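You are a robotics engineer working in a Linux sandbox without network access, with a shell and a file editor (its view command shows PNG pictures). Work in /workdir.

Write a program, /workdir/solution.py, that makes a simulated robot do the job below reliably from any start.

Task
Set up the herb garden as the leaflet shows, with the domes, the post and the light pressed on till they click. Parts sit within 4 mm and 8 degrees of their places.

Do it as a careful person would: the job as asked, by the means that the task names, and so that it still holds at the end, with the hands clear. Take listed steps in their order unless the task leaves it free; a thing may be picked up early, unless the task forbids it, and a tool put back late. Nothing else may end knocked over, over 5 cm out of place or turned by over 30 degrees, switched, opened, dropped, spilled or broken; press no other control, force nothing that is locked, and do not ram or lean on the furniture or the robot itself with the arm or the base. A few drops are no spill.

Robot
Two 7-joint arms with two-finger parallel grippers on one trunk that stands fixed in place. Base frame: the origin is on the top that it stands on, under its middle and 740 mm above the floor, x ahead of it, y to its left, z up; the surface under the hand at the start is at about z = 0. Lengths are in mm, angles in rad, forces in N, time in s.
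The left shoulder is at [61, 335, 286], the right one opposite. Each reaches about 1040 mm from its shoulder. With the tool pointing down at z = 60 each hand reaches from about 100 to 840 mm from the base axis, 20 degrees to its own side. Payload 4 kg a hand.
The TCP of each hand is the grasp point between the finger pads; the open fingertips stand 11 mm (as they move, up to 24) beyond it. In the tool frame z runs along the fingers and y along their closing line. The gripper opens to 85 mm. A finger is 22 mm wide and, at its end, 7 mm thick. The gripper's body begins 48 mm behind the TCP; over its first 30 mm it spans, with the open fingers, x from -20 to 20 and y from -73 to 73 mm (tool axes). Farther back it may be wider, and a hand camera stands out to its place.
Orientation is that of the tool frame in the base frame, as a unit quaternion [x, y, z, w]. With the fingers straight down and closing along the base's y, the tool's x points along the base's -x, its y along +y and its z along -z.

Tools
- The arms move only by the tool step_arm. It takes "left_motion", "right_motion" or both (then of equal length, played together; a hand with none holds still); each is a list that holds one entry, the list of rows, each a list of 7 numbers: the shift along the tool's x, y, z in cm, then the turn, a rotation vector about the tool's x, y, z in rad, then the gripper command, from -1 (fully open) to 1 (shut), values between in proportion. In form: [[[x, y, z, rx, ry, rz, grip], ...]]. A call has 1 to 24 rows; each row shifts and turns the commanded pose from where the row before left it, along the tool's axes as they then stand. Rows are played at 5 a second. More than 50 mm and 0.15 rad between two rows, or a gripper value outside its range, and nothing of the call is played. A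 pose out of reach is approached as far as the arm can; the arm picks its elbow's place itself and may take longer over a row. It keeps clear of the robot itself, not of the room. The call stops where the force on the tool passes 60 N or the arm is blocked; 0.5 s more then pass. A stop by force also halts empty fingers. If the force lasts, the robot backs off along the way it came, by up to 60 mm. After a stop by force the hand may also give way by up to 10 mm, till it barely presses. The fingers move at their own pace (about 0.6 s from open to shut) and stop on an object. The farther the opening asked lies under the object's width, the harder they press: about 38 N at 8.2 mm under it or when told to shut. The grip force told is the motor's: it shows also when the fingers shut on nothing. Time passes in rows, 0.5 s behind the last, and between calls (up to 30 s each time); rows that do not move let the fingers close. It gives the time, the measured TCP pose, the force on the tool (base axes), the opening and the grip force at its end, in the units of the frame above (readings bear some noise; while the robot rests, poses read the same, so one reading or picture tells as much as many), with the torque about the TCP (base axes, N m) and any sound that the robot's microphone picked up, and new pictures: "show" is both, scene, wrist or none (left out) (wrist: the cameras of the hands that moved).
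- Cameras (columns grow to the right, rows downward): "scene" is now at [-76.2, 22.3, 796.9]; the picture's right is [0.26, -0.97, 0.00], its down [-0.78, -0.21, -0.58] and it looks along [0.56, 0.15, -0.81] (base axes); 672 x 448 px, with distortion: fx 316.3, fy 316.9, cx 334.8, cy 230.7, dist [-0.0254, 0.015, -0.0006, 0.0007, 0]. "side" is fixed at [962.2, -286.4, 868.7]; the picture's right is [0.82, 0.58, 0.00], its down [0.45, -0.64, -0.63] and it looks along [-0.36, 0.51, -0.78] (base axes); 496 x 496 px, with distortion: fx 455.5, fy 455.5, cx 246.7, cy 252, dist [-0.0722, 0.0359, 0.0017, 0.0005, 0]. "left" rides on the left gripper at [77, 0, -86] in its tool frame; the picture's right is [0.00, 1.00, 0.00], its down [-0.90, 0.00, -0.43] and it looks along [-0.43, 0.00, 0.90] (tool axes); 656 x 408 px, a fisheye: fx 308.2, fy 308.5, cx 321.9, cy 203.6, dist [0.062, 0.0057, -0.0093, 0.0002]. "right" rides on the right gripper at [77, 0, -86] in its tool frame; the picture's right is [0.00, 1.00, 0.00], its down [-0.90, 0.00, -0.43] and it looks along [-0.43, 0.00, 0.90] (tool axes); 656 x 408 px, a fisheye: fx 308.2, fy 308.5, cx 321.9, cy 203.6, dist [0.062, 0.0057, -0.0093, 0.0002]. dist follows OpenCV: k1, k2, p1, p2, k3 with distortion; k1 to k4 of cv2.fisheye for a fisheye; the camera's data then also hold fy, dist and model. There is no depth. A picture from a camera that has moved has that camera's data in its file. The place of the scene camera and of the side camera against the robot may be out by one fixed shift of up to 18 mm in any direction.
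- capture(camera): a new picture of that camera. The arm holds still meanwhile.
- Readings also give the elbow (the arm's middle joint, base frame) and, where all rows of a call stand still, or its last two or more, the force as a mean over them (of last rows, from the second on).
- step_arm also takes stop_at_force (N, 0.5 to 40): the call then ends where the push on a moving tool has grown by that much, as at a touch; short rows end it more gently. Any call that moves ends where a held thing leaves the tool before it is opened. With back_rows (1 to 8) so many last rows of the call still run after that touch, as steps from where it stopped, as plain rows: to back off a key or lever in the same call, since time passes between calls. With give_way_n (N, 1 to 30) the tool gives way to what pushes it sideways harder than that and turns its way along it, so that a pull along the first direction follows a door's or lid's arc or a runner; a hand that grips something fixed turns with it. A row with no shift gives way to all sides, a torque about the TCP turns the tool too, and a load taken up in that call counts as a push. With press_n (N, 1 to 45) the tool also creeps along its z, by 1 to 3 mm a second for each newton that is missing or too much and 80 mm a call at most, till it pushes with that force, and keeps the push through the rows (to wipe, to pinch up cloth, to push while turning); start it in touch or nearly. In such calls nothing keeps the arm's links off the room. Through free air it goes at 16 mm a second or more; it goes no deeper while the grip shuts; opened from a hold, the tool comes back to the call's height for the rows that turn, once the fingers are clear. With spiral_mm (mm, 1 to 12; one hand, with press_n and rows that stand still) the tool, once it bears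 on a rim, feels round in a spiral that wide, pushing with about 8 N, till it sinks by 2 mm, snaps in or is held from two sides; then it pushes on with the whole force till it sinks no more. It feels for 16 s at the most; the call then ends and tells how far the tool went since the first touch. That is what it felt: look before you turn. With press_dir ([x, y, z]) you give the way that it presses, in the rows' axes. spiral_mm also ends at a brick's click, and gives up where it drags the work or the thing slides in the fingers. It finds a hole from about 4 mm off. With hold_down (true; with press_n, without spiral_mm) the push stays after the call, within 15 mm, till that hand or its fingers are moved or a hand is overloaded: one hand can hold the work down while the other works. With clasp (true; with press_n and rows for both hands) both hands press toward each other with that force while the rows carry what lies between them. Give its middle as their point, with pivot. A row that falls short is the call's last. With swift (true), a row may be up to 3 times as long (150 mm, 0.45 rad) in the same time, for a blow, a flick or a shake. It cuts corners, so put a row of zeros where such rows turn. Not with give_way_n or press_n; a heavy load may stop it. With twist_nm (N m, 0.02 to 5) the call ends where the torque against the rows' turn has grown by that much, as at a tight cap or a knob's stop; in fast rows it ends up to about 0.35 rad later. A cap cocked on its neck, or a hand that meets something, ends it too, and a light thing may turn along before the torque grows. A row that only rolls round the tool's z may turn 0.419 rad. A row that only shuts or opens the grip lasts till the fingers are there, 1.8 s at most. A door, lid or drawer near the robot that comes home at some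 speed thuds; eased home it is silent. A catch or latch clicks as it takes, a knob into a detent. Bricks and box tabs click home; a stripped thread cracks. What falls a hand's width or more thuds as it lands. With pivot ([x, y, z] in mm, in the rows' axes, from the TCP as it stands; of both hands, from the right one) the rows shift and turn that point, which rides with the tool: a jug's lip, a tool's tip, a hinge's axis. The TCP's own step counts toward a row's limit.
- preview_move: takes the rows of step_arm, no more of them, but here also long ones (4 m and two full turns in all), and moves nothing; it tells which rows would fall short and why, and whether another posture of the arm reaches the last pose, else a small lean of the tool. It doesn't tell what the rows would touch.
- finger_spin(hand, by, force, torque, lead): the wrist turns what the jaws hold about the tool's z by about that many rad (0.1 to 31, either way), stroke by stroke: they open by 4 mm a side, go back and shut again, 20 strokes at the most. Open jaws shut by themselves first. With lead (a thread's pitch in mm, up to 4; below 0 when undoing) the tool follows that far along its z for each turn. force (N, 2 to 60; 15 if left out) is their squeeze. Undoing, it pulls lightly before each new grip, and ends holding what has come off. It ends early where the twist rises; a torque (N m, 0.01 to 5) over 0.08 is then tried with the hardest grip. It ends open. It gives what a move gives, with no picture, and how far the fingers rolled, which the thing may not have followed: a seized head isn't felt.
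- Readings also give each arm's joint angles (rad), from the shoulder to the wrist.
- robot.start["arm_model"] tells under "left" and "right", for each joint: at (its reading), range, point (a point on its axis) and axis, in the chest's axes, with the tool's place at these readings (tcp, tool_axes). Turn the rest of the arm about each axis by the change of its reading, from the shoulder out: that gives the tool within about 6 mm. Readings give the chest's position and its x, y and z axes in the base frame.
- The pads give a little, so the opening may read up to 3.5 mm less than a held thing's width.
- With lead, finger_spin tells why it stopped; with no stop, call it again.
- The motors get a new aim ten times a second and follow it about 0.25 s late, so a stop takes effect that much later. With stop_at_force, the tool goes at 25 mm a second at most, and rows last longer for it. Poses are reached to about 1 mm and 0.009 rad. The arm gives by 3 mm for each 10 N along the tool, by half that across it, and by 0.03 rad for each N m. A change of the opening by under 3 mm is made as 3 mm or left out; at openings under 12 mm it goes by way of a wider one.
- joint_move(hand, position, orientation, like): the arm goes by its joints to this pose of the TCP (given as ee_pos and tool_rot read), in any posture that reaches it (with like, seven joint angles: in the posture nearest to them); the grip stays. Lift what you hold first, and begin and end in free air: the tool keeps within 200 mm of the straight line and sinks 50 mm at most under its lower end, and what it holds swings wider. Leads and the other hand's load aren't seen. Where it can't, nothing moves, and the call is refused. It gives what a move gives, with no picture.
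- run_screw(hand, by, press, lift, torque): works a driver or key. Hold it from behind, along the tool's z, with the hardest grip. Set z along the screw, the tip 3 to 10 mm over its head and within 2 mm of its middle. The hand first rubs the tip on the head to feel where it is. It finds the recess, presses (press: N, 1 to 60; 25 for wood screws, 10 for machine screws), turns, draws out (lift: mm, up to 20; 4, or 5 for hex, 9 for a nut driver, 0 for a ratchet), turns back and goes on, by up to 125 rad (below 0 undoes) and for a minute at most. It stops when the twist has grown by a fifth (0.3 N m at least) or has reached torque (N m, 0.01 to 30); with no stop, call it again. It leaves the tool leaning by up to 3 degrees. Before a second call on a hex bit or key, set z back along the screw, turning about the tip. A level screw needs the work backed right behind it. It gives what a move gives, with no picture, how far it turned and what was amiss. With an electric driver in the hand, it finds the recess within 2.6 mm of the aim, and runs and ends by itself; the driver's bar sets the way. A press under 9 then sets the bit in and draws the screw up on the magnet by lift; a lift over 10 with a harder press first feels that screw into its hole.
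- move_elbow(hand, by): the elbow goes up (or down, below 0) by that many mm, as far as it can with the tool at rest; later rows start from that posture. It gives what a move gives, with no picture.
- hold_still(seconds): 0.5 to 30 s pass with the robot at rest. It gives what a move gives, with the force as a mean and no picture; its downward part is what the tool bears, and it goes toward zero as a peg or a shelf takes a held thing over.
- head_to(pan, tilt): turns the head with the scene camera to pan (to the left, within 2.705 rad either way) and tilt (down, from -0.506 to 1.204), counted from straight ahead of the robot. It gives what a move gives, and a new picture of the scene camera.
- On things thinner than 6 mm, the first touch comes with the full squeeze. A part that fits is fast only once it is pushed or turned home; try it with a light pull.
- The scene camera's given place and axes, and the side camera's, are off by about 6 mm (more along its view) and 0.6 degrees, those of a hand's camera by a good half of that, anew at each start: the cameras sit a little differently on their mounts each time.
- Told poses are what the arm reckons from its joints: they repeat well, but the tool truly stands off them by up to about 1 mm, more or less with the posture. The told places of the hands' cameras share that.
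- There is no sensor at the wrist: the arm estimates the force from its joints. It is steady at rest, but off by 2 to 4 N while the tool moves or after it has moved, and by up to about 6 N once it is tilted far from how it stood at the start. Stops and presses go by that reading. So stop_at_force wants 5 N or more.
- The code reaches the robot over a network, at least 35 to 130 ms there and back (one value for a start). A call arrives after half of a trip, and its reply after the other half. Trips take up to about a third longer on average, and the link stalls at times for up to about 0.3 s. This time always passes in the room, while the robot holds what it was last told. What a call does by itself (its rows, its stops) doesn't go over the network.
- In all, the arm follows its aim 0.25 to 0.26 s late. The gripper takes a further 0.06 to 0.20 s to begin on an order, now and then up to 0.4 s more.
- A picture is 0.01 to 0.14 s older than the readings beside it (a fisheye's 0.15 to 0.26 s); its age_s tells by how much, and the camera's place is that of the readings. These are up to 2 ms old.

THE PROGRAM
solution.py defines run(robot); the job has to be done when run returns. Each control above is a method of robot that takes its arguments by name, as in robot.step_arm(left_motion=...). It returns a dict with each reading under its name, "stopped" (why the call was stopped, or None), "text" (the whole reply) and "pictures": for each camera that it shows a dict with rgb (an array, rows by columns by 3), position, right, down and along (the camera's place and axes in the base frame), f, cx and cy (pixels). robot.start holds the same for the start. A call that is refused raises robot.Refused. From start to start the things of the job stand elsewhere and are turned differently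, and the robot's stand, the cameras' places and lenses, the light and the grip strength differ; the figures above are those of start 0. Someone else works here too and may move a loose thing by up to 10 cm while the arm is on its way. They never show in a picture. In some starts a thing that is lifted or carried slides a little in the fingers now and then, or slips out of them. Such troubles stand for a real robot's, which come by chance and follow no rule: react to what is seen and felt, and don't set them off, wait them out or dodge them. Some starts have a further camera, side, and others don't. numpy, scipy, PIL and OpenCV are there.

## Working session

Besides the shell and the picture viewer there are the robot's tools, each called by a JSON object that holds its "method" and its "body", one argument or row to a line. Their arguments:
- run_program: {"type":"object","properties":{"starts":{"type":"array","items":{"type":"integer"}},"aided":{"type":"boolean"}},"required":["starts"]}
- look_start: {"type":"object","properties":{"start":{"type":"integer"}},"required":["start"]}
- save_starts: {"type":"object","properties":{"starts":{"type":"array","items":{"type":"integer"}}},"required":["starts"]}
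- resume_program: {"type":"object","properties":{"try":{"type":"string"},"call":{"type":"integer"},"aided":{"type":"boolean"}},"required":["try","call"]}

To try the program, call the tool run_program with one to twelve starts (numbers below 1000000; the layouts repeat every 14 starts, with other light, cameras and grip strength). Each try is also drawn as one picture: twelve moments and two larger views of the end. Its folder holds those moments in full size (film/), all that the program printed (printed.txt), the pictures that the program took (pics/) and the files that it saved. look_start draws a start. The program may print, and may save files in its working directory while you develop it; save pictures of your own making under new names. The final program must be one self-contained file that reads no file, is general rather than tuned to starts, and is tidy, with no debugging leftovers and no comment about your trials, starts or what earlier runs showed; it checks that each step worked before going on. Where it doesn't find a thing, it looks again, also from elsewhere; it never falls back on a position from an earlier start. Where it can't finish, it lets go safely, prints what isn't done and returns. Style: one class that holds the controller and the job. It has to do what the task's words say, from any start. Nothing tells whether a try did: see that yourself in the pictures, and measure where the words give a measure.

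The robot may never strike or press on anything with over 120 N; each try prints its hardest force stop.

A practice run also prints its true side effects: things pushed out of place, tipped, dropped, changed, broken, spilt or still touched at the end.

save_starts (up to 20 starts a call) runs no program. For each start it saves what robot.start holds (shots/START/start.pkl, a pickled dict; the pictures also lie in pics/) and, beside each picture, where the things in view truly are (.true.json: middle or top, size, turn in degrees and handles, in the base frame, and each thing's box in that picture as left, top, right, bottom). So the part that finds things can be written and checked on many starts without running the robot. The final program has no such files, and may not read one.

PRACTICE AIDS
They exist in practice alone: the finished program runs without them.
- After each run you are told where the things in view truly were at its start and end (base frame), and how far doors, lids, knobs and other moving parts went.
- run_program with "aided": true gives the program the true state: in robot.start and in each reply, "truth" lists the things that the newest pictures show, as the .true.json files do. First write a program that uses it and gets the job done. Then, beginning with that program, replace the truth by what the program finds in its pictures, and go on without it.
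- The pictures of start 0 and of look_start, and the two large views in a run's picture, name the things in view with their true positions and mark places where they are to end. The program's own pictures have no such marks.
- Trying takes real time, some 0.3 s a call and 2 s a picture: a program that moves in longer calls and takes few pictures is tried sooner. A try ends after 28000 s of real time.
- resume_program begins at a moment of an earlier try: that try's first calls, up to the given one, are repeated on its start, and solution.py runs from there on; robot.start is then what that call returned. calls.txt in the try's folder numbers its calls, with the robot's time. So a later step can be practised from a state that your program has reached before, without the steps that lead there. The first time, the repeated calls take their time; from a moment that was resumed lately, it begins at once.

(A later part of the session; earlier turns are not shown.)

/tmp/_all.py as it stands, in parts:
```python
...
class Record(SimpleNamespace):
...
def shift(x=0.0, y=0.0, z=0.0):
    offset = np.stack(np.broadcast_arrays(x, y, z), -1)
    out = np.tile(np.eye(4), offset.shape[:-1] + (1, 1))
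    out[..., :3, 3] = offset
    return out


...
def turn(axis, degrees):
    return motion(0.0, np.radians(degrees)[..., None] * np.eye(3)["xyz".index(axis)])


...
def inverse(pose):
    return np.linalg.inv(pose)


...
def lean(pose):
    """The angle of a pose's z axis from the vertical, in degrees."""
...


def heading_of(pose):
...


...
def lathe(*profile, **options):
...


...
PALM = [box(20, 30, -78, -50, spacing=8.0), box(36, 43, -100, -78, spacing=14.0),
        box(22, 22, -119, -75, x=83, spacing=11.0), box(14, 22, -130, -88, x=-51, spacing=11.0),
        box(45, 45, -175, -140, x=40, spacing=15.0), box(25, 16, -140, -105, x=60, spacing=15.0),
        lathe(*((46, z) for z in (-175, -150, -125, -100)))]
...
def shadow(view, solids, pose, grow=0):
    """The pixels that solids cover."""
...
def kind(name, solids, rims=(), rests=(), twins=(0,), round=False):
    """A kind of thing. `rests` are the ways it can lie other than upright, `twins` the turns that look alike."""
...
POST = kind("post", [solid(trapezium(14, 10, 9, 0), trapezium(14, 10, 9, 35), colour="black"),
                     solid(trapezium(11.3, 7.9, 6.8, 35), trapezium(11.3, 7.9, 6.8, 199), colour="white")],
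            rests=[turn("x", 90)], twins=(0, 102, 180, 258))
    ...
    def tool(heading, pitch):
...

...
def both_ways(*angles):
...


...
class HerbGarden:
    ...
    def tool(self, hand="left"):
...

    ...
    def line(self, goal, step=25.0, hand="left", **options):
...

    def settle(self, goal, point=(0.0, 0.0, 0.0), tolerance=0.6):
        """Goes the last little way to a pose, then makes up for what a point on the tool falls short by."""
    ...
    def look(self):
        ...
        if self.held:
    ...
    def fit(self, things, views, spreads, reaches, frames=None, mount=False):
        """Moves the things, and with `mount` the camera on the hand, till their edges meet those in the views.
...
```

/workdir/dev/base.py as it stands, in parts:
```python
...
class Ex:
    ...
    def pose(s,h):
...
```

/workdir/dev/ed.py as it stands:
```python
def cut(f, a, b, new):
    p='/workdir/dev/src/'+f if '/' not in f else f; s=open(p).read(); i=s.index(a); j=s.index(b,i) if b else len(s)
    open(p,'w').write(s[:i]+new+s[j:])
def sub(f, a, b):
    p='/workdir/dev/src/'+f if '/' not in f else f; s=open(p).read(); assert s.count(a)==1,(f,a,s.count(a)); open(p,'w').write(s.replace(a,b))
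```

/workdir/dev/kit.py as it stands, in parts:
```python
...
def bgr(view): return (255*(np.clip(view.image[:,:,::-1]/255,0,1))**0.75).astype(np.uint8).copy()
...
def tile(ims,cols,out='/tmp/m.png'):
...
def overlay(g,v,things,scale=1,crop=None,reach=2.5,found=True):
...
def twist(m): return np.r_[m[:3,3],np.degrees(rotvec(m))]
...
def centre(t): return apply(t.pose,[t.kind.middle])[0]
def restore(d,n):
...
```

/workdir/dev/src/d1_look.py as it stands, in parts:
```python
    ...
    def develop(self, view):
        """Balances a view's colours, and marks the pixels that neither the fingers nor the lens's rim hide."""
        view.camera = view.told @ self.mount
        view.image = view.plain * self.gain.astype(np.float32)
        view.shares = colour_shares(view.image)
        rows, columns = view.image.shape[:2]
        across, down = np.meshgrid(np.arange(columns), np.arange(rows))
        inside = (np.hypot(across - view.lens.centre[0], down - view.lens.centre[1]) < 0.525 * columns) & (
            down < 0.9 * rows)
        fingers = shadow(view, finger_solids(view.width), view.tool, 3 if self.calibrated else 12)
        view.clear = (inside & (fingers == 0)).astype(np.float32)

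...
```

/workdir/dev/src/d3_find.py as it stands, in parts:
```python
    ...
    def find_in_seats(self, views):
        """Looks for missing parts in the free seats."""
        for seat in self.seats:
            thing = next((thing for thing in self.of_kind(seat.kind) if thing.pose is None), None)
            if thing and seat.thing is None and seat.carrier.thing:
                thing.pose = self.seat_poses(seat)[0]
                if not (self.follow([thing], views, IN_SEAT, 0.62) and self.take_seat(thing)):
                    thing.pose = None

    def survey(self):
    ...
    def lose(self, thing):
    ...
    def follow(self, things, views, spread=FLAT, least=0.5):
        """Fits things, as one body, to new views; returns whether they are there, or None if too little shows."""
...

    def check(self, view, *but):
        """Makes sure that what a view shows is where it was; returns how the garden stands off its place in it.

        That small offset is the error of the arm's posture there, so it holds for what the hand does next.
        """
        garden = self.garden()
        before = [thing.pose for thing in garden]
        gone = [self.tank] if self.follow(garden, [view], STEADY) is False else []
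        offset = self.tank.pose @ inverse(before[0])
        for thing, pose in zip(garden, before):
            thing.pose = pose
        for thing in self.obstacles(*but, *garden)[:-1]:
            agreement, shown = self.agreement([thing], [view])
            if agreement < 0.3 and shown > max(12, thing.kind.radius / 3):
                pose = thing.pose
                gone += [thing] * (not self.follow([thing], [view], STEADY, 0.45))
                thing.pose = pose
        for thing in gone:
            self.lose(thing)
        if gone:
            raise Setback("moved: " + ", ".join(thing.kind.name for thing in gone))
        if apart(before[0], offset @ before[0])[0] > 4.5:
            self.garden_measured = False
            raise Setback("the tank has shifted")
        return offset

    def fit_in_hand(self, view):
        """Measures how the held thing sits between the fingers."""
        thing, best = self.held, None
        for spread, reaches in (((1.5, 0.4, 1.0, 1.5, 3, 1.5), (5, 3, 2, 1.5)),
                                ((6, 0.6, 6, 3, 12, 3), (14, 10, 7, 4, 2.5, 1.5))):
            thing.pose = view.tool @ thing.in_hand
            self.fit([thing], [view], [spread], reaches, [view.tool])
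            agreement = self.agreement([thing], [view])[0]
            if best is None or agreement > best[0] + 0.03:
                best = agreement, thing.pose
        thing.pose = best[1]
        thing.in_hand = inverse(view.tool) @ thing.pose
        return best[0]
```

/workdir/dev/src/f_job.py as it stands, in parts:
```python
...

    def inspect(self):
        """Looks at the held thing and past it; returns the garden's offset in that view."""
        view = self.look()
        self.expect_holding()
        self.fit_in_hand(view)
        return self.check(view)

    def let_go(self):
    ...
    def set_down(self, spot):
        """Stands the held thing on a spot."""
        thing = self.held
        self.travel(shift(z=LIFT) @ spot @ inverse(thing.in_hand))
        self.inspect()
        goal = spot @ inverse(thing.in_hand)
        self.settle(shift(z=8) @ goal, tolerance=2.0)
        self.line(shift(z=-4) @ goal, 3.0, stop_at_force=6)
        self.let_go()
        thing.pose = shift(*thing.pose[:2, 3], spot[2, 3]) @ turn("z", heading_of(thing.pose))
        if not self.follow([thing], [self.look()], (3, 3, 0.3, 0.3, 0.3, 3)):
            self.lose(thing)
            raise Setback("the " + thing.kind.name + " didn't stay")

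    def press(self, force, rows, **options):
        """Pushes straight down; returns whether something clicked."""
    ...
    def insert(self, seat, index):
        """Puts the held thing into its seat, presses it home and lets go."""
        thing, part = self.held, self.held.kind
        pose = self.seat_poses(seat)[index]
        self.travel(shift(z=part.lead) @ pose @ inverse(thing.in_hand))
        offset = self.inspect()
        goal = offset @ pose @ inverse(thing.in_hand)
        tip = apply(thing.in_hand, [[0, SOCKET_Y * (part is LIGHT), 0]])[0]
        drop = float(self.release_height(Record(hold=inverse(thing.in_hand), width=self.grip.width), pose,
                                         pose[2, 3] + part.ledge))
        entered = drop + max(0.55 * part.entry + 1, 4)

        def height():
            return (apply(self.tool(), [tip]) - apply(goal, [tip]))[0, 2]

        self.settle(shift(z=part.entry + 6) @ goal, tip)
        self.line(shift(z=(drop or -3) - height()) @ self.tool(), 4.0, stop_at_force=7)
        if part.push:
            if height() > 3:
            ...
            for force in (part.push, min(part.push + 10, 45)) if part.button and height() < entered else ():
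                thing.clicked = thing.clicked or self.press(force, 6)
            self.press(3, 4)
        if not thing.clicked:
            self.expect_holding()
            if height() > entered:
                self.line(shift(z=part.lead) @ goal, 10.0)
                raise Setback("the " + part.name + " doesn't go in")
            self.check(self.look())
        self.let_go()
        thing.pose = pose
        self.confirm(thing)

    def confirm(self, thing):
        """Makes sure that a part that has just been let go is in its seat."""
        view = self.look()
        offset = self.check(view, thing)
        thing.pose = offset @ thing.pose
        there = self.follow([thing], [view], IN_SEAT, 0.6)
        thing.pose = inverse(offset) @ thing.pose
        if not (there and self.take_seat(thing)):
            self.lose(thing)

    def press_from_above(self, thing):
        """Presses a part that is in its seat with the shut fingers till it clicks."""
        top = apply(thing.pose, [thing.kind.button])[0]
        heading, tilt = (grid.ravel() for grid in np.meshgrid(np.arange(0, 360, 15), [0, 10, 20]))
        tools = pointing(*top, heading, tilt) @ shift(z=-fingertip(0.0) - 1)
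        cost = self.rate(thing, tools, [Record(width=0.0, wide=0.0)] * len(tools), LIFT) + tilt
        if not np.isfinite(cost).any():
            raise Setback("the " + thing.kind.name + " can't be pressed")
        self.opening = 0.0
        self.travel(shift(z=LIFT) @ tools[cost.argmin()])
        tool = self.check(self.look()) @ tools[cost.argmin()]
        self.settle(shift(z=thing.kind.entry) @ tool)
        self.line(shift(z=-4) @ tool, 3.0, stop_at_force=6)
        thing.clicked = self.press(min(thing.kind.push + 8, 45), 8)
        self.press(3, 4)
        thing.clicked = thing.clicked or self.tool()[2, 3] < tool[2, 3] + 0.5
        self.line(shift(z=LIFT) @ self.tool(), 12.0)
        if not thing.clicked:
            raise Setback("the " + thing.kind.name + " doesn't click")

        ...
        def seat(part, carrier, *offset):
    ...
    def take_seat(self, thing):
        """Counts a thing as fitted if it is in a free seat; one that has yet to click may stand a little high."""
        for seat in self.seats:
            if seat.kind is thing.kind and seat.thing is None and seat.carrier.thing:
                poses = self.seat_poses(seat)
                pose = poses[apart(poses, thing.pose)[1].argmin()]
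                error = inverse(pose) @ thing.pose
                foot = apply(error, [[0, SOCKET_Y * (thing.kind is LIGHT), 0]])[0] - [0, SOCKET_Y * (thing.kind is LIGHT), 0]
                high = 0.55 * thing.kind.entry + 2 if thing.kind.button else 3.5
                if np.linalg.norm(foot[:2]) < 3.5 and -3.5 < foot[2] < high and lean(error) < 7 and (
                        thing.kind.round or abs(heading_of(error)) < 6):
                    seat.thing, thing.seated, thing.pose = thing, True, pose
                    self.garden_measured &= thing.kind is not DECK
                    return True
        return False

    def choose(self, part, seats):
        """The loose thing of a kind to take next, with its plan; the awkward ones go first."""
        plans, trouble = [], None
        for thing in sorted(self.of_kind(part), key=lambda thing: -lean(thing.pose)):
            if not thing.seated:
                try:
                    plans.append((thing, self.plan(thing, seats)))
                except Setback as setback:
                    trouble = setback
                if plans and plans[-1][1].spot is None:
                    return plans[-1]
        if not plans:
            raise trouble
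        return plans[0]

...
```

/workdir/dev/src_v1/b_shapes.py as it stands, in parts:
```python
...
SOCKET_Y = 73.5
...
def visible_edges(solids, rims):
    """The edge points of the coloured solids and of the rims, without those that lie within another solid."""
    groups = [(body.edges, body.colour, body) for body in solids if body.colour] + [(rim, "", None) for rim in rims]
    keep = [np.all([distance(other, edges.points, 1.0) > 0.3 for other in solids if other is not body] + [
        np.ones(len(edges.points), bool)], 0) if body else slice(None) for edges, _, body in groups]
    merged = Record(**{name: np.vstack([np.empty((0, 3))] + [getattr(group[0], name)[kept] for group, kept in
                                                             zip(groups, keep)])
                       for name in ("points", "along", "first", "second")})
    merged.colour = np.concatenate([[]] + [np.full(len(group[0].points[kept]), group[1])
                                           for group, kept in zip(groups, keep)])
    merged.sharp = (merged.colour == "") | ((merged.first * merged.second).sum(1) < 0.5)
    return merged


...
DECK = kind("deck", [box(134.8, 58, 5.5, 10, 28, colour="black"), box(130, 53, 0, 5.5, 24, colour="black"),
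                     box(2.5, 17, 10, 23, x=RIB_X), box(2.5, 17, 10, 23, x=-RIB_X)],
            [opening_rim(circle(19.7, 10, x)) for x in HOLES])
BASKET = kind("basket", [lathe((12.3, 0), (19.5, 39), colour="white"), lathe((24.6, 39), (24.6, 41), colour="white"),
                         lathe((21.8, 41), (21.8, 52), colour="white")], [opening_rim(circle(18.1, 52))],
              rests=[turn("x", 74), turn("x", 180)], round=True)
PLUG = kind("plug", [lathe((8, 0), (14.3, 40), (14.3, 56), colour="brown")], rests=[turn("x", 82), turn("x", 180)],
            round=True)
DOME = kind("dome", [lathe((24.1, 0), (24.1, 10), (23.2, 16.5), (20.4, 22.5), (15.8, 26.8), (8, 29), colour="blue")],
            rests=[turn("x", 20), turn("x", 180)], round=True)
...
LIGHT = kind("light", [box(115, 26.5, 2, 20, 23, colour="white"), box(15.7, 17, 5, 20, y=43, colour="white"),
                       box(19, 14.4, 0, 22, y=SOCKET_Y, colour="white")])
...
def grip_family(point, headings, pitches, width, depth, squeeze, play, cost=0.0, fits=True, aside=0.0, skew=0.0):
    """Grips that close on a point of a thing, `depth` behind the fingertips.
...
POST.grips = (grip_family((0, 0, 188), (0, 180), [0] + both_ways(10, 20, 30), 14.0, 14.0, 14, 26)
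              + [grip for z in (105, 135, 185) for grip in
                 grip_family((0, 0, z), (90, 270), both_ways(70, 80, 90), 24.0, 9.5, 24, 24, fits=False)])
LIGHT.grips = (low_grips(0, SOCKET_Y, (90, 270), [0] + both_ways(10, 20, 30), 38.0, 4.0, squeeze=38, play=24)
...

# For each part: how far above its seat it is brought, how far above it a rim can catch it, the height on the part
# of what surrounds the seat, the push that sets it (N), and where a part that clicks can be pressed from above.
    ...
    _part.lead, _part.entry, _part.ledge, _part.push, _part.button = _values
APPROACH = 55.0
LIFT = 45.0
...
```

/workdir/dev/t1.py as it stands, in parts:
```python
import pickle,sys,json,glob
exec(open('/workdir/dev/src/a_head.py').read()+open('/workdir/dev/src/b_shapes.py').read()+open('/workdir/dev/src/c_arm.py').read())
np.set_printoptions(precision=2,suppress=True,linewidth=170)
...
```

{"method": "resume_program", "body": {
  "try": "020_start1",
  "call": 352,
  "aided": true
}}

```text
start 1: the program ran to its end; ended at 529 s after 11 calls; force stops 0; side effects: none; picture: runs/021_start1/film.png
truly, at the start (base frame, mm): herb garden tank middle [561.0, 208.0, 39.0], turned 103.0 degrees; grow deck middle [806.0, 264.0, 22.0], turned -95.0 degrees; grow basket middle [394.0, 325.0, 36.0], turned -95.0 degrees; peat plug middle [292.0, 293.0, 38.0], turned 104.0 degrees; grow basket middle [406.0, 214.0, 36.0], turned -74.0 degrees; peat plug middle [323.0, 202.0, 38.0], turned 179.0 degrees; grow basket middle [393.0, 110.0, 36.0], turned 179.0 degrees; peat plug middle [321.0, 112.0, 38.0], turned 179.0 degrees; grow dome middle [303.0, 362.0, 22.0], turned 119.0 degrees; grow dome middle [255.0, 204.0, 25.0], turned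 179.0 degrees; grow dome middle [253.0, 114.0, 25.0], turned 179.0 degrees; lamp post middle [197.0, 205.0, 24.0], turned -1.0 degrees; grow light middle [968.0, 175.0, 21.0], turned 82.0 degrees; herb garden leaflet middle [512.0, -104.0, 133.0], turned -173.0 degrees; herb garden parts board middle [301.0, 203.0, 12.0], turned 179.0 degrees
truly, at the end (base frame, mm): herb garden tank middle [561.0, 208.0, 39.0], turned 103.0 degrees; grow deck middle [577.0, 212.0, 84.0], turned -77.0 degrees; grow basket middle [577.0, 213.0, 69.0], turned -137.0 degrees; peat plug middle [559.0, 295.0, 74.0], turned 92.0 degrees; grow basket middle [596.0, 129.0, 69.0], turned -99.0 degrees; peat plug middle [577.0, 213.0, 74.0], turned -170.0 degrees; grow basket middle [558.0, 295.0, 69.0], turned 160.0 degrees; peat plug middle [596.0, 128.0, 74.0], turned -174.0 degrees; grow dome middle [577.0, 213.0, 101.0], turned 105.0 degrees; grow dome middle [558.0, 295.0, 101.0], turned -122.0 degrees; grow dome middle [596.0, 129.0, 101.0], turned 169.0 degrees; lamp post middle [819.0, 269.0, 18.0], turned 74.0 degrees; grow light middle [968.0, 175.0, 21.0], turned 82.0 degrees; herb garden parts board middle [866.0, 208.0, 5.0], turned 169.0 degrees; herb garden leaflet middle [512.0, -104.0, 133.0], turned -173.0 degrees; herb garden parts board middle [301.0, 203.0, 12.0], turned 179.0 degrees
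start [686.4, 311.8, 186.0] [-1.2, 1.6, 6.8] 21.1 [([706.0, 301.0, 100.0], 4, 74.0, [0.0, 201.0])]
20 [686.4, 311.7, 185.9] [-0.3, 1.3, 3.4] 19.9 [([819.0, 269.0, 18.0], 91, 74.0, [8.0, 29.0])]
22 [686.4, 311.7, 185.9] [-0.4, 1.3, 3.4] 23.2 [([819.0, 269.0, 18.0], 91, 74.0, [8.0, 29.0])]
24 [686.4, 311.7, 185.9] [-0.4, 1.5, 3.4] 23.2 [([819.0, 269.0, 18.0], 91, 74.0, [8.0, 29.0])]
27 [686.4, 311.7, 185.9] [-0.4, 1.5, 3.3] 27.1 [([819.0, 269.0, 18.0], 91, 74.0, [8.0, 29.0])]
30 [686.4, 311.7, 185.9] [-0.4, 1.5, 3.3] 30.0 [([819.0, 269.0, 18.0], 91, 74.0, [8.0, 29.0])]
```

```bash
cd /workdir && python - <<'E'
exec(open('/workdir/dev/ed.py').read())
sub('b_shapes.py','''lathe((24.1, 0), (24.1, 10), (23.2, 16.5), (20.4, 22.5), (15.8, 26.8), (8, 29), colour="blue")''','''lathe((24.3, 0), (24.4, 11.5), (23.3, 17), (21.2, 22.3), (16.7, 27.8), colour="blue")''')
sub('b_shapes.py','sum(1) < 0.5)','sum(1) < 0.7)')
E
cat > /tmp/t5.py <<'E'
exec(open('/workdir/dev/kit.py').read())
ims=[]
for n in (76,81,13):
    g,v,r=restore('/workdir/runs/020_start1',n)
    im=bgr(v)[100:,200:450]; im=(255*(im/255)**.7).astype(np.uint8); im=cv2.resize(im,None,fx=2,fy=2,interpolation=cv2.INTER_CUBIC)
    for m,c in ((v.clear,(0,0,255)),(shadow(v,PALM[:2],v.tool),(0,255,0))):
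        m=cv2.resize(m[100:,200:450].astype(np.uint8),None,fx=2,fy=2,interpolation=cv2.INTER_NEAREST)
        cv2.drawContours(im,cv2.findContours(m,cv2.RETR_LIST,cv2.CHAIN_APPROX_NONE)[0],-1,c,1)
    ims.append(im)
tile(ims,3)
E
python /tmp/t5.py
```

```text
(no output)
```

View /tmp/m.png

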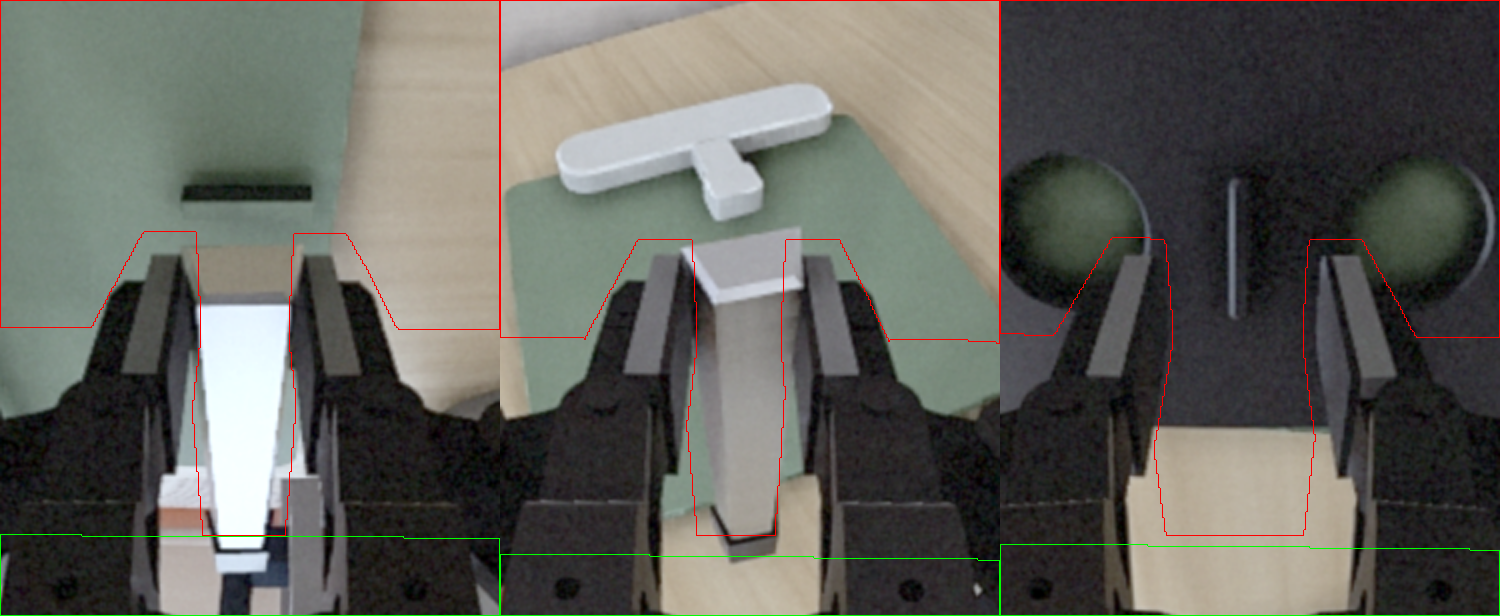

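```bash
cd /workdir && python - <<'E'
exec(open('/workdir/dev/ed.py').read())
sub('d1_look.py','''        inside = (np.hypot(across - view.lens.centre[0], down - view.lens.centre[1]) < 0.525 * columns) & (
            down < 0.9 * rows)
''','''        aside = np.abs(across - view.lens.centre[0])
        inside = (np.hypot(aside, down - view.lens.centre[1]) < 0.525 * columns) & ((down < 0.9 * rows) | (aside < 35))
''')
cut('d3_find.py','    def fit_in_hand',None,'''    def fit_in_hand(self, view):
        """Measures how the held thing sits between the fingers, where it may have slid or, the post, rolled."""
        thing, best = self.held, None
        starts = [thing.in_hand]
        if thing.kind is POST and not self.grip.fits:
            starts += [thing.in_hand @ turn("z", roll) for roll in both_ways(7, 14)]
        for start, (spread, reaches, penalty) in product(starts, (
                ((1.5, 0.4, 1.0, 1.5, 2, 1.5), (5, 3, 2, 1.5), 0),
                ((6, 0.6, 6, 3, 12, 3), (14, 10, 7, 4, 2.5, 1.5), 0.04))):
            thing.pose = view.tool @ start
            self.fit([thing], [view], [spread], reaches, [view.tool])
            agreement = self.agreement([thing], [view])[0] - penalty
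            if best is None or agreement > best[0]:
                best = agreement, thing.pose
        thing.pose = best[1]
        thing.in_hand = inverse(view.tool) @ thing.pose
        return best[0]
''')
E
cat > /tmp/t6.py <<'E'
exec(open('/workdir/dev/kit.py').read())
ims=[]
for d,n in [('020_start1',76),('020_start1',81),('020_start1',59),('020_start1',60),('020_start1',69),('020_start1',70),('020_start8',70),('020_start8',71)]:
    g,v,r=restore('/workdir/runs/'+d,n)
    t=g.held
    if n in (81,60,70,71) and not (d.endswith('8') and n==70): t.in_hand=last
    b=t.in_hand; a=g.fit_in_hand(v); last=t.in_hand
    u=min([u for u in r['truth'] if t.kind.name in u['name']],key=lambda u:np.linalg.norm(centre(t)-u['centre']))
    print(d,n,'%.2f'%a,twist(t.in_hand@inverse(b)),'tilt %.1f yaw %.1f'%(lean(t.pose),heading_of(t.pose)),t.pose[:3,2]*57.3,centre(t)-u['centre'],u['tilt'],u['yaw'])
    ims.append(overlay(g,v,[t],380,[t],found=False))
tile(ims,4)
E
python /tmp/t6.py
```

```text
020_start1 76 0.73 [-0.7  -0.07 -0.17  0.68 -0.35  0.16] tilt 90.3 yaw -2.1 [ -2.12 -57.26  -0.3 ] [0.7  2.25 0.42] 90 -2.0
020_start1 81 0.61 [ 1.2   3.3   2.86 11.68  1.39 -5.8 ] tilt 2.2 yaw 73.4 [-0.73  2.07 57.26] [ 0.1  -0.04 -3.57] 2 73.0
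020_start1 59 0.67 [-0.08 -0.08  0.56  0.16  0.19 -0.01] tilt 21.1 yaw -179.7 [-0.31 20.66 53.44] [-0.68  0.39 -1.1 ] 20 120.0
020_start1 60 0.76 [-0.72 -0.08  0.12  0.43 -0.97 -0.1 ] tilt 0.8 yaw 163.4 [ 0.27 -0.72 57.29] [-0.96  1.57 -1.6 ] 1 102.0
020_start1 69 0.75 [-2.59 -0.05  4.    0.97  1.44 -0.11] tilt 1.9 yaw 159.3 [-1.84  0.21 57.27] [-2.4   2.96 -3.25] 1 178.0
020_start1 70 0.80 [ 1.13  0.58  0.24 -3.86 -6.91 -0.29] tilt 2.6 yaw -135.4 [-0.89  2.41 57.24] [-3.29 -2.73 -3.76] 5 -118.0
020_start8 70 0.68 [-1.29  0.1   1.38 -0.36 -1.44 -0.16] tilt 1.3 yaw 160.1 [ 1.1  -0.66 57.29] [-4.57  3.06 -0.54] 0 180.0
020_start8 71 0.82 [ 0.03  0.18 -0.46 -0.78 -0.16  0.03] tilt 5.8 yaw 142.2 [-3.31  4.76 57.01] [-3.52  2.75 -1.11] 7 161.0
```

View /tmp/m.png

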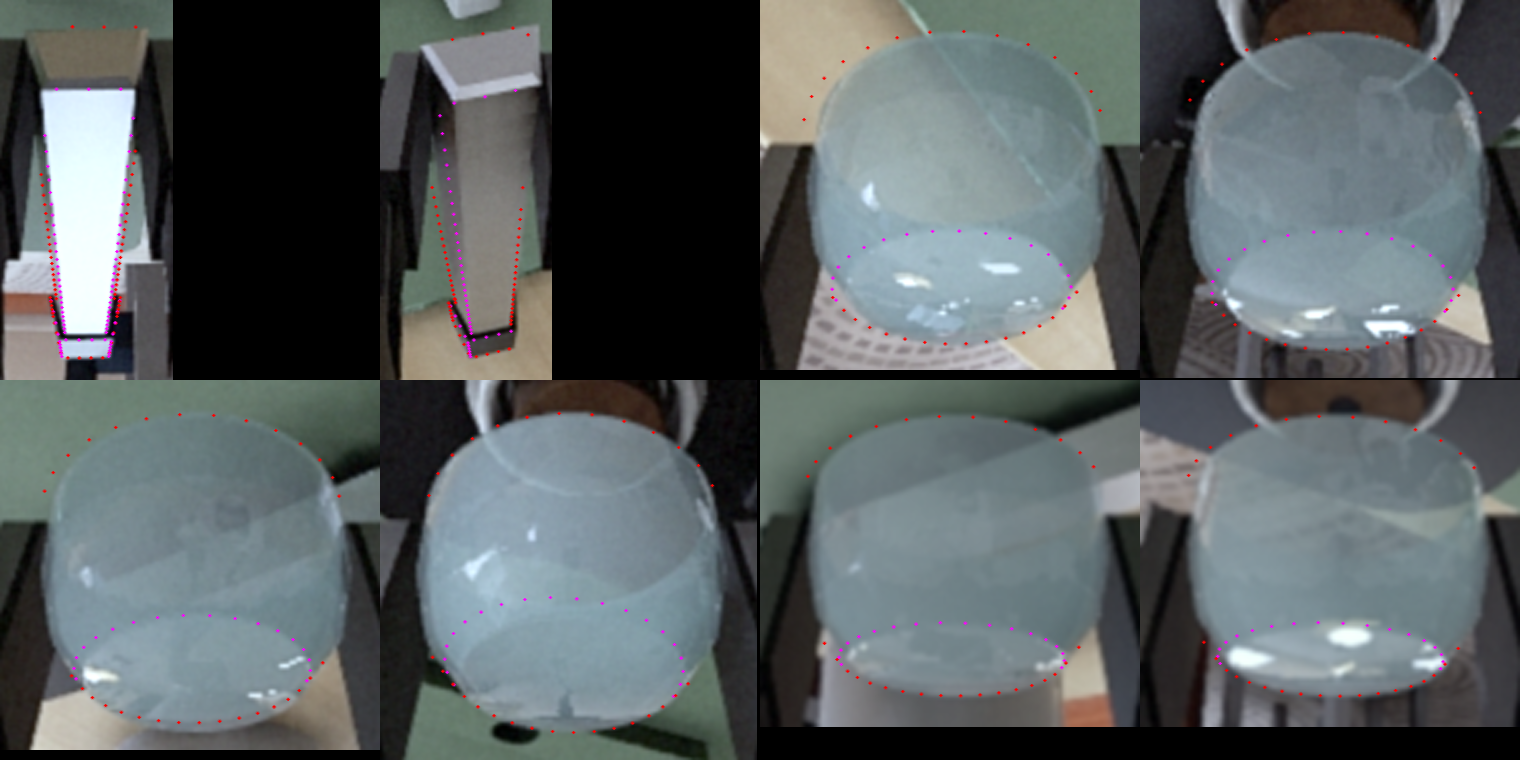

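```bash
cd /workdir && cat > /tmp/t7.py <<'E'
exec(open('/workdir/dev/kit.py').read())
ims=[]
for d,n in [('020_start1',59),('020_start1',64),('020_start1',69),('020_start8',70)]:
    g,v,r=restore('/workdir/runs/'+d,n)
    t=g.held; b=t.in_hand; y=inverse(b)[:3,1]; Z=turn('z',np.degrees(np.arctan2(-y[0],y[1])))
    res=[]
    for sx in (.97,1,1.03,1.06,1.09):
      for sy in (.88,.91,.94,.97,1):
        for sz in (1,1.03):
            S=Z@np.diag([sx,sy,sz,1])@inverse(Z); t.pose=v.tool@b@S
            g.fit([t],[v],[(1.5,.4,1,1.5,2,1.5)],(4,2,1.5),[v.tool]); res.append((g.agreement([t],[v])[0],sx,sy,sz,twist(inverse(v.tool)@t.pose@inverse(S)@inverse(b)),t.pose))
    res.sort(key=lambda r:-r[0]); print(d,n,v.width)
    for q in res[:4]: print('  %.3f'%q[0],*q[1:5])
    t.pose=res[0][5]; ims.append(overlay(g,v,[t],380,[t],found=False))
tile(ims,4)
E
python /tmp/t7.py
```

```text
020_start1 59 45.1
  0.746 0.97 0.91 1 [ 0.62  0.27 -0.24 -0.59 -0.29  0.19]
  0.743 0.97 0.91 1.03 [ 0.6   0.23  0.47 -0.79  0.03  0.24]
  0.742 0.97 0.94 1 [ 0.45  0.21  0.07 -0.2  -0.46  0.05]
  0.740 1 0.91 1 [ 0.11  0.26  0.11 -0.74  0.14  0.22]
020_start1 64 44.9
  0.821 0.97 0.94 1.03 [ 0.13  0.21  0.99 -0.43 -0.25 -0.15]
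  0.817 0.97 0.94 1 [ 0.3   0.23  0.21 -0.41 -0.67 -0.16]
  0.816 1 0.94 1 [-0.29  0.24  0.72 -0.41 -0.29 -0.15]
  0.816 0.97 0.91 1 [ 0.52  0.13 -0.31 -0.24 -0.04 -0.05]
020_start1 69 45.6
  0.823 1 0.91 1 [-0.34  0.16  0.14 -0.26  0.25  0.11]
  0.822 0.97 0.91 1.03 [ 0.01  0.15  0.53 -0.34  0.43  0.1 ]
  0.819 0.97 0.91 1 [ 0.21  0.19 -0.25 -0.24 -0.41  0.1 ]
  0.813 1 0.91 1.03 [-0.15  0.11  0.73 -0.27  0.65  0.05]
020_start8 70 46.0
  0.783 1 0.88 1 [-0.35  0.05 -0.01  0.16 -0.3  -0.02]
  0.783 1.03 0.88 1 [-0.67  0.05  0.06  0.01  0.12  0.06]
  0.783 0.97 0.88 1 [ 0.    0.05 -0.09  0.24 -0.53 -0.1 ]
  0.782 1.03 0.91 1 [-0.75  0.19  0.1  -0.52  0.08  0.09]
```

```bash
cd /workdir && python - <<'E'
exec(open('/workdir/dev/ed.py').read())
cut('d3_find.py','    def fit_in_hand',None,'''    def fit_in_hand(self, view):
        """Measures how the held thing sits between the fingers. It may have slid, a post rolled, a dome given way."""
        thing, best = self.held, None
        rolls = [0] + both_ways(7, 14) * (thing.kind is POST and not self.grip.fits)
        squash = np.diag([1, min((view.width - 0.8) / self.grip.width, 1) if thing.kind is DOME else 1, 1, 1])
        for roll, (spread, reaches, penalty) in product(rolls, (
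                ((1.5, 0.4, 1.0, 1.5, 2, 1.5), (5, 3, 2, 1.5), 0),
                ((6, 0.6, 6, 3, 12, 3), (14, 10, 7, 4, 2.5, 1.5), 0.04))):
            start = thing.in_hand @ turn("z", roll)
            thing.pose = view.tool @ squash @ start
            self.fit([thing], [view], [spread], reaches, [view.tool])
            agreement = self.agreement([thing], [view])[0] - penalty
            if best is None or agreement > best[0]:
                best = agreement, thing.pose @ inverse(squash @ start) @ start
        thing.pose = best[1]
        thing.in_hand = inverse(view.tool) @ thing.pose
        return best[0]
''')
sub('d3_find.py','''                if not (self.follow([thing], views, IN_SEAT, 0.62) and self.take_seat(thing)):
                    thing.pose = None
''','''                if self.follow([thing], views, LOOSE if seat.kind is DOME else IN_SEAT, 0.62):
                    self.take_seat(thing)
                else:
                    thing.pose = None
''')
sub('d3_find.py','def check(self, view, *but):','def check(self, view, *but, least=0.35):')
sub('d3_find.py','[view], STEADY) is False else','[view], STEADY, least) is False else')
sub('b_shapes.py','''              + [grip for z in (105, 135, 185) for grip in
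                 grip_family((0, 0, z), (90, 270), both_ways(70, 80, 90), 24.0, 9.5, 24, 24, fits=False)])''','''              + [grip for z in (105, 135, 185) for depth in (9.5, 5.5, 3.5) for grip in
                 grip_family((0, 0, z), (90, 270), both_ways(70, 80, 90), 24.0, depth, 24, 24, 9.5 - depth, False)])''')
sub('f_job.py','def inspect(self):','def inspect(self, least=0.35):')
sub('f_job.py','return self.check(view)','return self.check(view, least=least)')
sub('f_job.py','offset = self.inspect()','offset = self.inspect(0.55)')
sub('f_job.py','''            self.check(self.look())
        self.let_go()''','''            self.check(self.look(), least=0.55)
        self.let_go()''')
sub('f_job.py','''        goal = spot @ inverse(thing.in_hand)
        self.settle(shift(z=8) @ goal, tolerance=2.0)
        self.line(shift(z=-4) @ goal, 3.0, stop_at_force=6)
''','''        self.settle(shift(z=8) @ spot @ inverse(thing.in_hand), tolerance=2.0)
        if thing.kind is POST:
            self.inspect()
            self.settle(shift(z=8) @ spot @ inverse(thing.in_hand), tolerance=2.0)
        self.line(shift(z=-11) @ self.tool(), 3.0, stop_at_force=5)
        self.line(shift(z=0.4) @ self.tool())
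''')
sub('f_job.py','''        if not (there and self.take_seat(thing)):
            self.lose(thing)
''','''        if not (there and self.take_seat(thing)):
            thing.clicked = False
            self.lose(thing)
''')
sub('f_job.py','''        thing.clicked = self.press(min(thing.kind.push + 8, 45), 8)
        self.press(3, 4)
        thing.clicked = thing.clicked or self.tool()[2, 3] < tool[2, 3] + 0.5
        self.line(shift(z=LIFT) @ self.tool(), 12.0)
        if not thing.clicked:
            raise''','''        thing.clicked = self.press(10, 6)
        if self.tool()[2, 3] < tool[2, 3] + thing.kind.inside:
            thing.clicked = thing.clicked or self.press(min(thing.kind.push + 10, 45), 8)
        self.press(3, 4)
        thing.clicked = thing.clicked or self.tool()[2, 3] < tool[2, 3] - 0.3
        self.line(shift(z=LIFT) @ self.tool(), 12.0)
        if not thing.clicked:
            self.unseat(thing)
            raise''')
sub('f_job.py','entered = drop + max(0.55 * part.entry + 1, 4)','entered = drop + part.inside')
sub('f_job.py','''                high = 0.55 * thing.kind.entry + 2 if thing.kind.button else 3.5
''','''                high = thing.kind.entry if thing.kind.button else 3.5
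''')
sub('f_job.py','''    def choose(self, part''','''    def unseat(self, thing):
        """Takes a thing off the list of those fitted, so that it is looked for again."""
        next(seat for seat in self.seats if seat.thing is thing).thing = None
        thing.seated = thing.clicked = False
        self.lose(thing)

    def choose(self, part''')
cut('b_shapes.py','# For each part: how far','APPROACH =','''# For each part: how far above its seat it is brought, a rim can catch it and it is surely inside, the height on the
# part of what surrounds the seat, the push that sets it (N), and where a part that clicks can be pressed from above.
for _part, *_values in ((DECK, 35, 6, 3.5, 0, 8, None), (BASKET, 60, 39, 5, 39, 0, None), (PLUG, 70, 49, 5, 49, 0, None),
                        (DOME, 40, 9, 4, -1, 22, (0, 0, 28.5)), (POST, 55, 28, 16, 0, 30, (0, 0, 199)),
                        (LIGHT, 40, 17, 12.5, 0, 34, (0, SOCKET_Y, 22))):
    _part.lead, _part.entry, _part.inside, _part.ledge, _part.push, _part.button = _values
''')
E
dev/mk.sh
```

```text
(no output)
```

{"method": "run_program", "body": {
  "starts": [8,1],
  "aided": true
}}

```text
start 8: the program ran to its end; ended at 474 s after 336 calls; force stops 0; side effects: herb post is still touched; picture: runs/022_start8/film.png
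truly, at the start (base frame, mm): herb garden tank middle [558.0, 177.0, 39.0], turned -83.0 degrees; grow deck middle [821.0, 218.0, 22.0], turned -91.0 degrees; grow basket middle [352.0, 302.0, 36.0], turned 71.0 degrees; peat plug middle [187.0, 364.0, 28.0], turned -5.0 degrees; grow basket middle [369.0, 202.0, 36.0], turned -180.0 degrees; peat plug middle [297.0, 202.0, 38.0], turned -180.0 degrees; grow basket middle [394.0, 104.0, 36.0], turned -120.0 degrees; peat plug middle [327.0, 120.0, 38.0], turned 179.0 degrees; grow dome middle [248.0, 329.0, 25.0], turned 20.0 degrees; grow dome middle [229.0, 202.0, 25.0], turned -180.0 degrees; grow dome middle [229.0, 112.0, 25.0], turned -180.0 degrees; lamp post middle [171.0, 202.0, 24.0], turned 0.0 degrees; grow light middle [1027.0, 222.0, 21.0], turned -165.0 degrees; herb garden leaflet middle [586.0, -89.0, 133.0], turned -178.0 degrees; herb garden parts board middle [275.0, 202.0, 12.0], turned -180.0 degrees
truly, at the end (base frame, mm): herb garden tank middle [558.0, 177.0, 39.0], turned -83.0 degrees; grow deck middle [542.0, 174.0, 84.0], turned -83.0 degrees; grow basket middle [531.0, 258.0, 69.0], turned 28.0 degrees; peat plug middle [530.0, 258.0, 74.0], turned -152.0 degrees; grow basket middle [553.0, 89.0, 69.0], turned 147.0 degrees; peat plug middle [552.0, 89.0, 74.0], turned 137.0 degrees; grow basket middle [542.0, 175.0, 69.0], turned -132.0 degrees; peat plug middle [542.0, 175.0, 74.0], turned -173.0 degrees; grow dome middle [531.0, 258.0, 101.0], turned -43.0 degrees; grow dome middle [542.0, 175.0, 101.0], turned -93.0 degrees; grow dome middle [553.0, 89.0, 101.0], turned -167.0 degrees; lamp post middle [170.0, 202.0, 308.0], turned 0.0 degrees; grow light middle [853.0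, 291.0, 21.0], turned -120.0 degrees; herb garden parts board middle [275.0, 202.0, 12.0], turned 180.0 degrees; herb garden leaflet middle [586.0, -89.0, 133.0], turned -178.0 degrees
Setback: no clear way for the arm
Setback: no clear way for the arm
Setback: no clear way for the arm
Setback: no clear way for the arm
Setback: no clear way for the arm
Setback: no clear way for the arm
Stopping: debug limit
Not done: post, light | sim 474 real 313

start 1: the program ran to its end; ended at 565 s after 391 calls; force stops 0; side effects: none; picture: runs/022_start1/film.png
truly, at the start (base frame, mm): herb garden tank middle [561.0, 208.0, 39.0], turned 103.0 degrees; grow deck middle [806.0, 264.0, 22.0], turned -95.0 degrees; grow basket middle [394.0, 325.0, 36.0], turned -95.0 degrees; peat plug middle [292.0, 293.0, 38.0], turned 104.0 degrees; grow basket middle [406.0, 214.0, 36.0], turned -74.0 degrees; peat plug middle [323.0, 202.0, 38.0], turned 179.0 degrees; grow basket middle [393.0, 110.0, 36.0], turned 179.0 degrees; peat plug middle [321.0, 112.0, 38.0], turned 179.0 degrees; grow dome middle [303.0, 362.0, 22.0], turned 119.0 degrees; grow dome middle [255.0, 204.0, 25.0], turned 179.0 degrees; grow dome middle [253.0, 114.0, 25.0], turned 179.0 degrees; lamp post middle [197.0, 205.0, 24.0], turned -1.0 degrees; grow light middle [968.0, 175.0, 21.0], turned 82.0 degrees; herb garden leaflet middle [512.0, -104.0, 133.0], turned -173.0 degrees; herb garden parts board middle [301.0, 203.0, 12.0], turned 179.0 degrees
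truly, at the end (base frame, mm): herb garden tank middle [561.0, 208.0, 39.0], turned 103.0 degrees; grow deck middle [577.0, 212.0, 84.0], turned -77.0 degrees; grow basket middle [577.0, 212.0, 69.0], turned -137.0 degrees; peat plug middle [557.0, 296.0, 74.0], turned 120.0 degrees; grow basket middle [597.0, 129.0, 69.0], turned -99.0 degrees; peat plug middle [596.0, 130.0, 74.0], turned -169.0 degrees; grow basket middle [557.0, 295.0, 69.0], turned 160.0 degrees; peat plug middle [576.0, 214.0, 74.0], turned -152.0 degrees; grow dome middle [577.0, 212.0, 101.0], turned 119.0 degrees; grow dome middle [557.0, 295.0, 101.0], turned 136.0 degrees; grow dome middle [597.0, 129.0, 101.0], turned -163.0 degrees; lamp post middle [505.0, 195.0, 150.0], turned 104.0 degrees; grow light middle [546.0, 206.0, 242.0], turned 105.0 degrees; herb garden parts board middle [301.0, 203.0, 12.0], turned 179.0 degrees; herb garden leaflet middle [512.0, -104.0, 133.0], turned -173.0 degrees
The herb garden is set up. | sim 565 real 366
```

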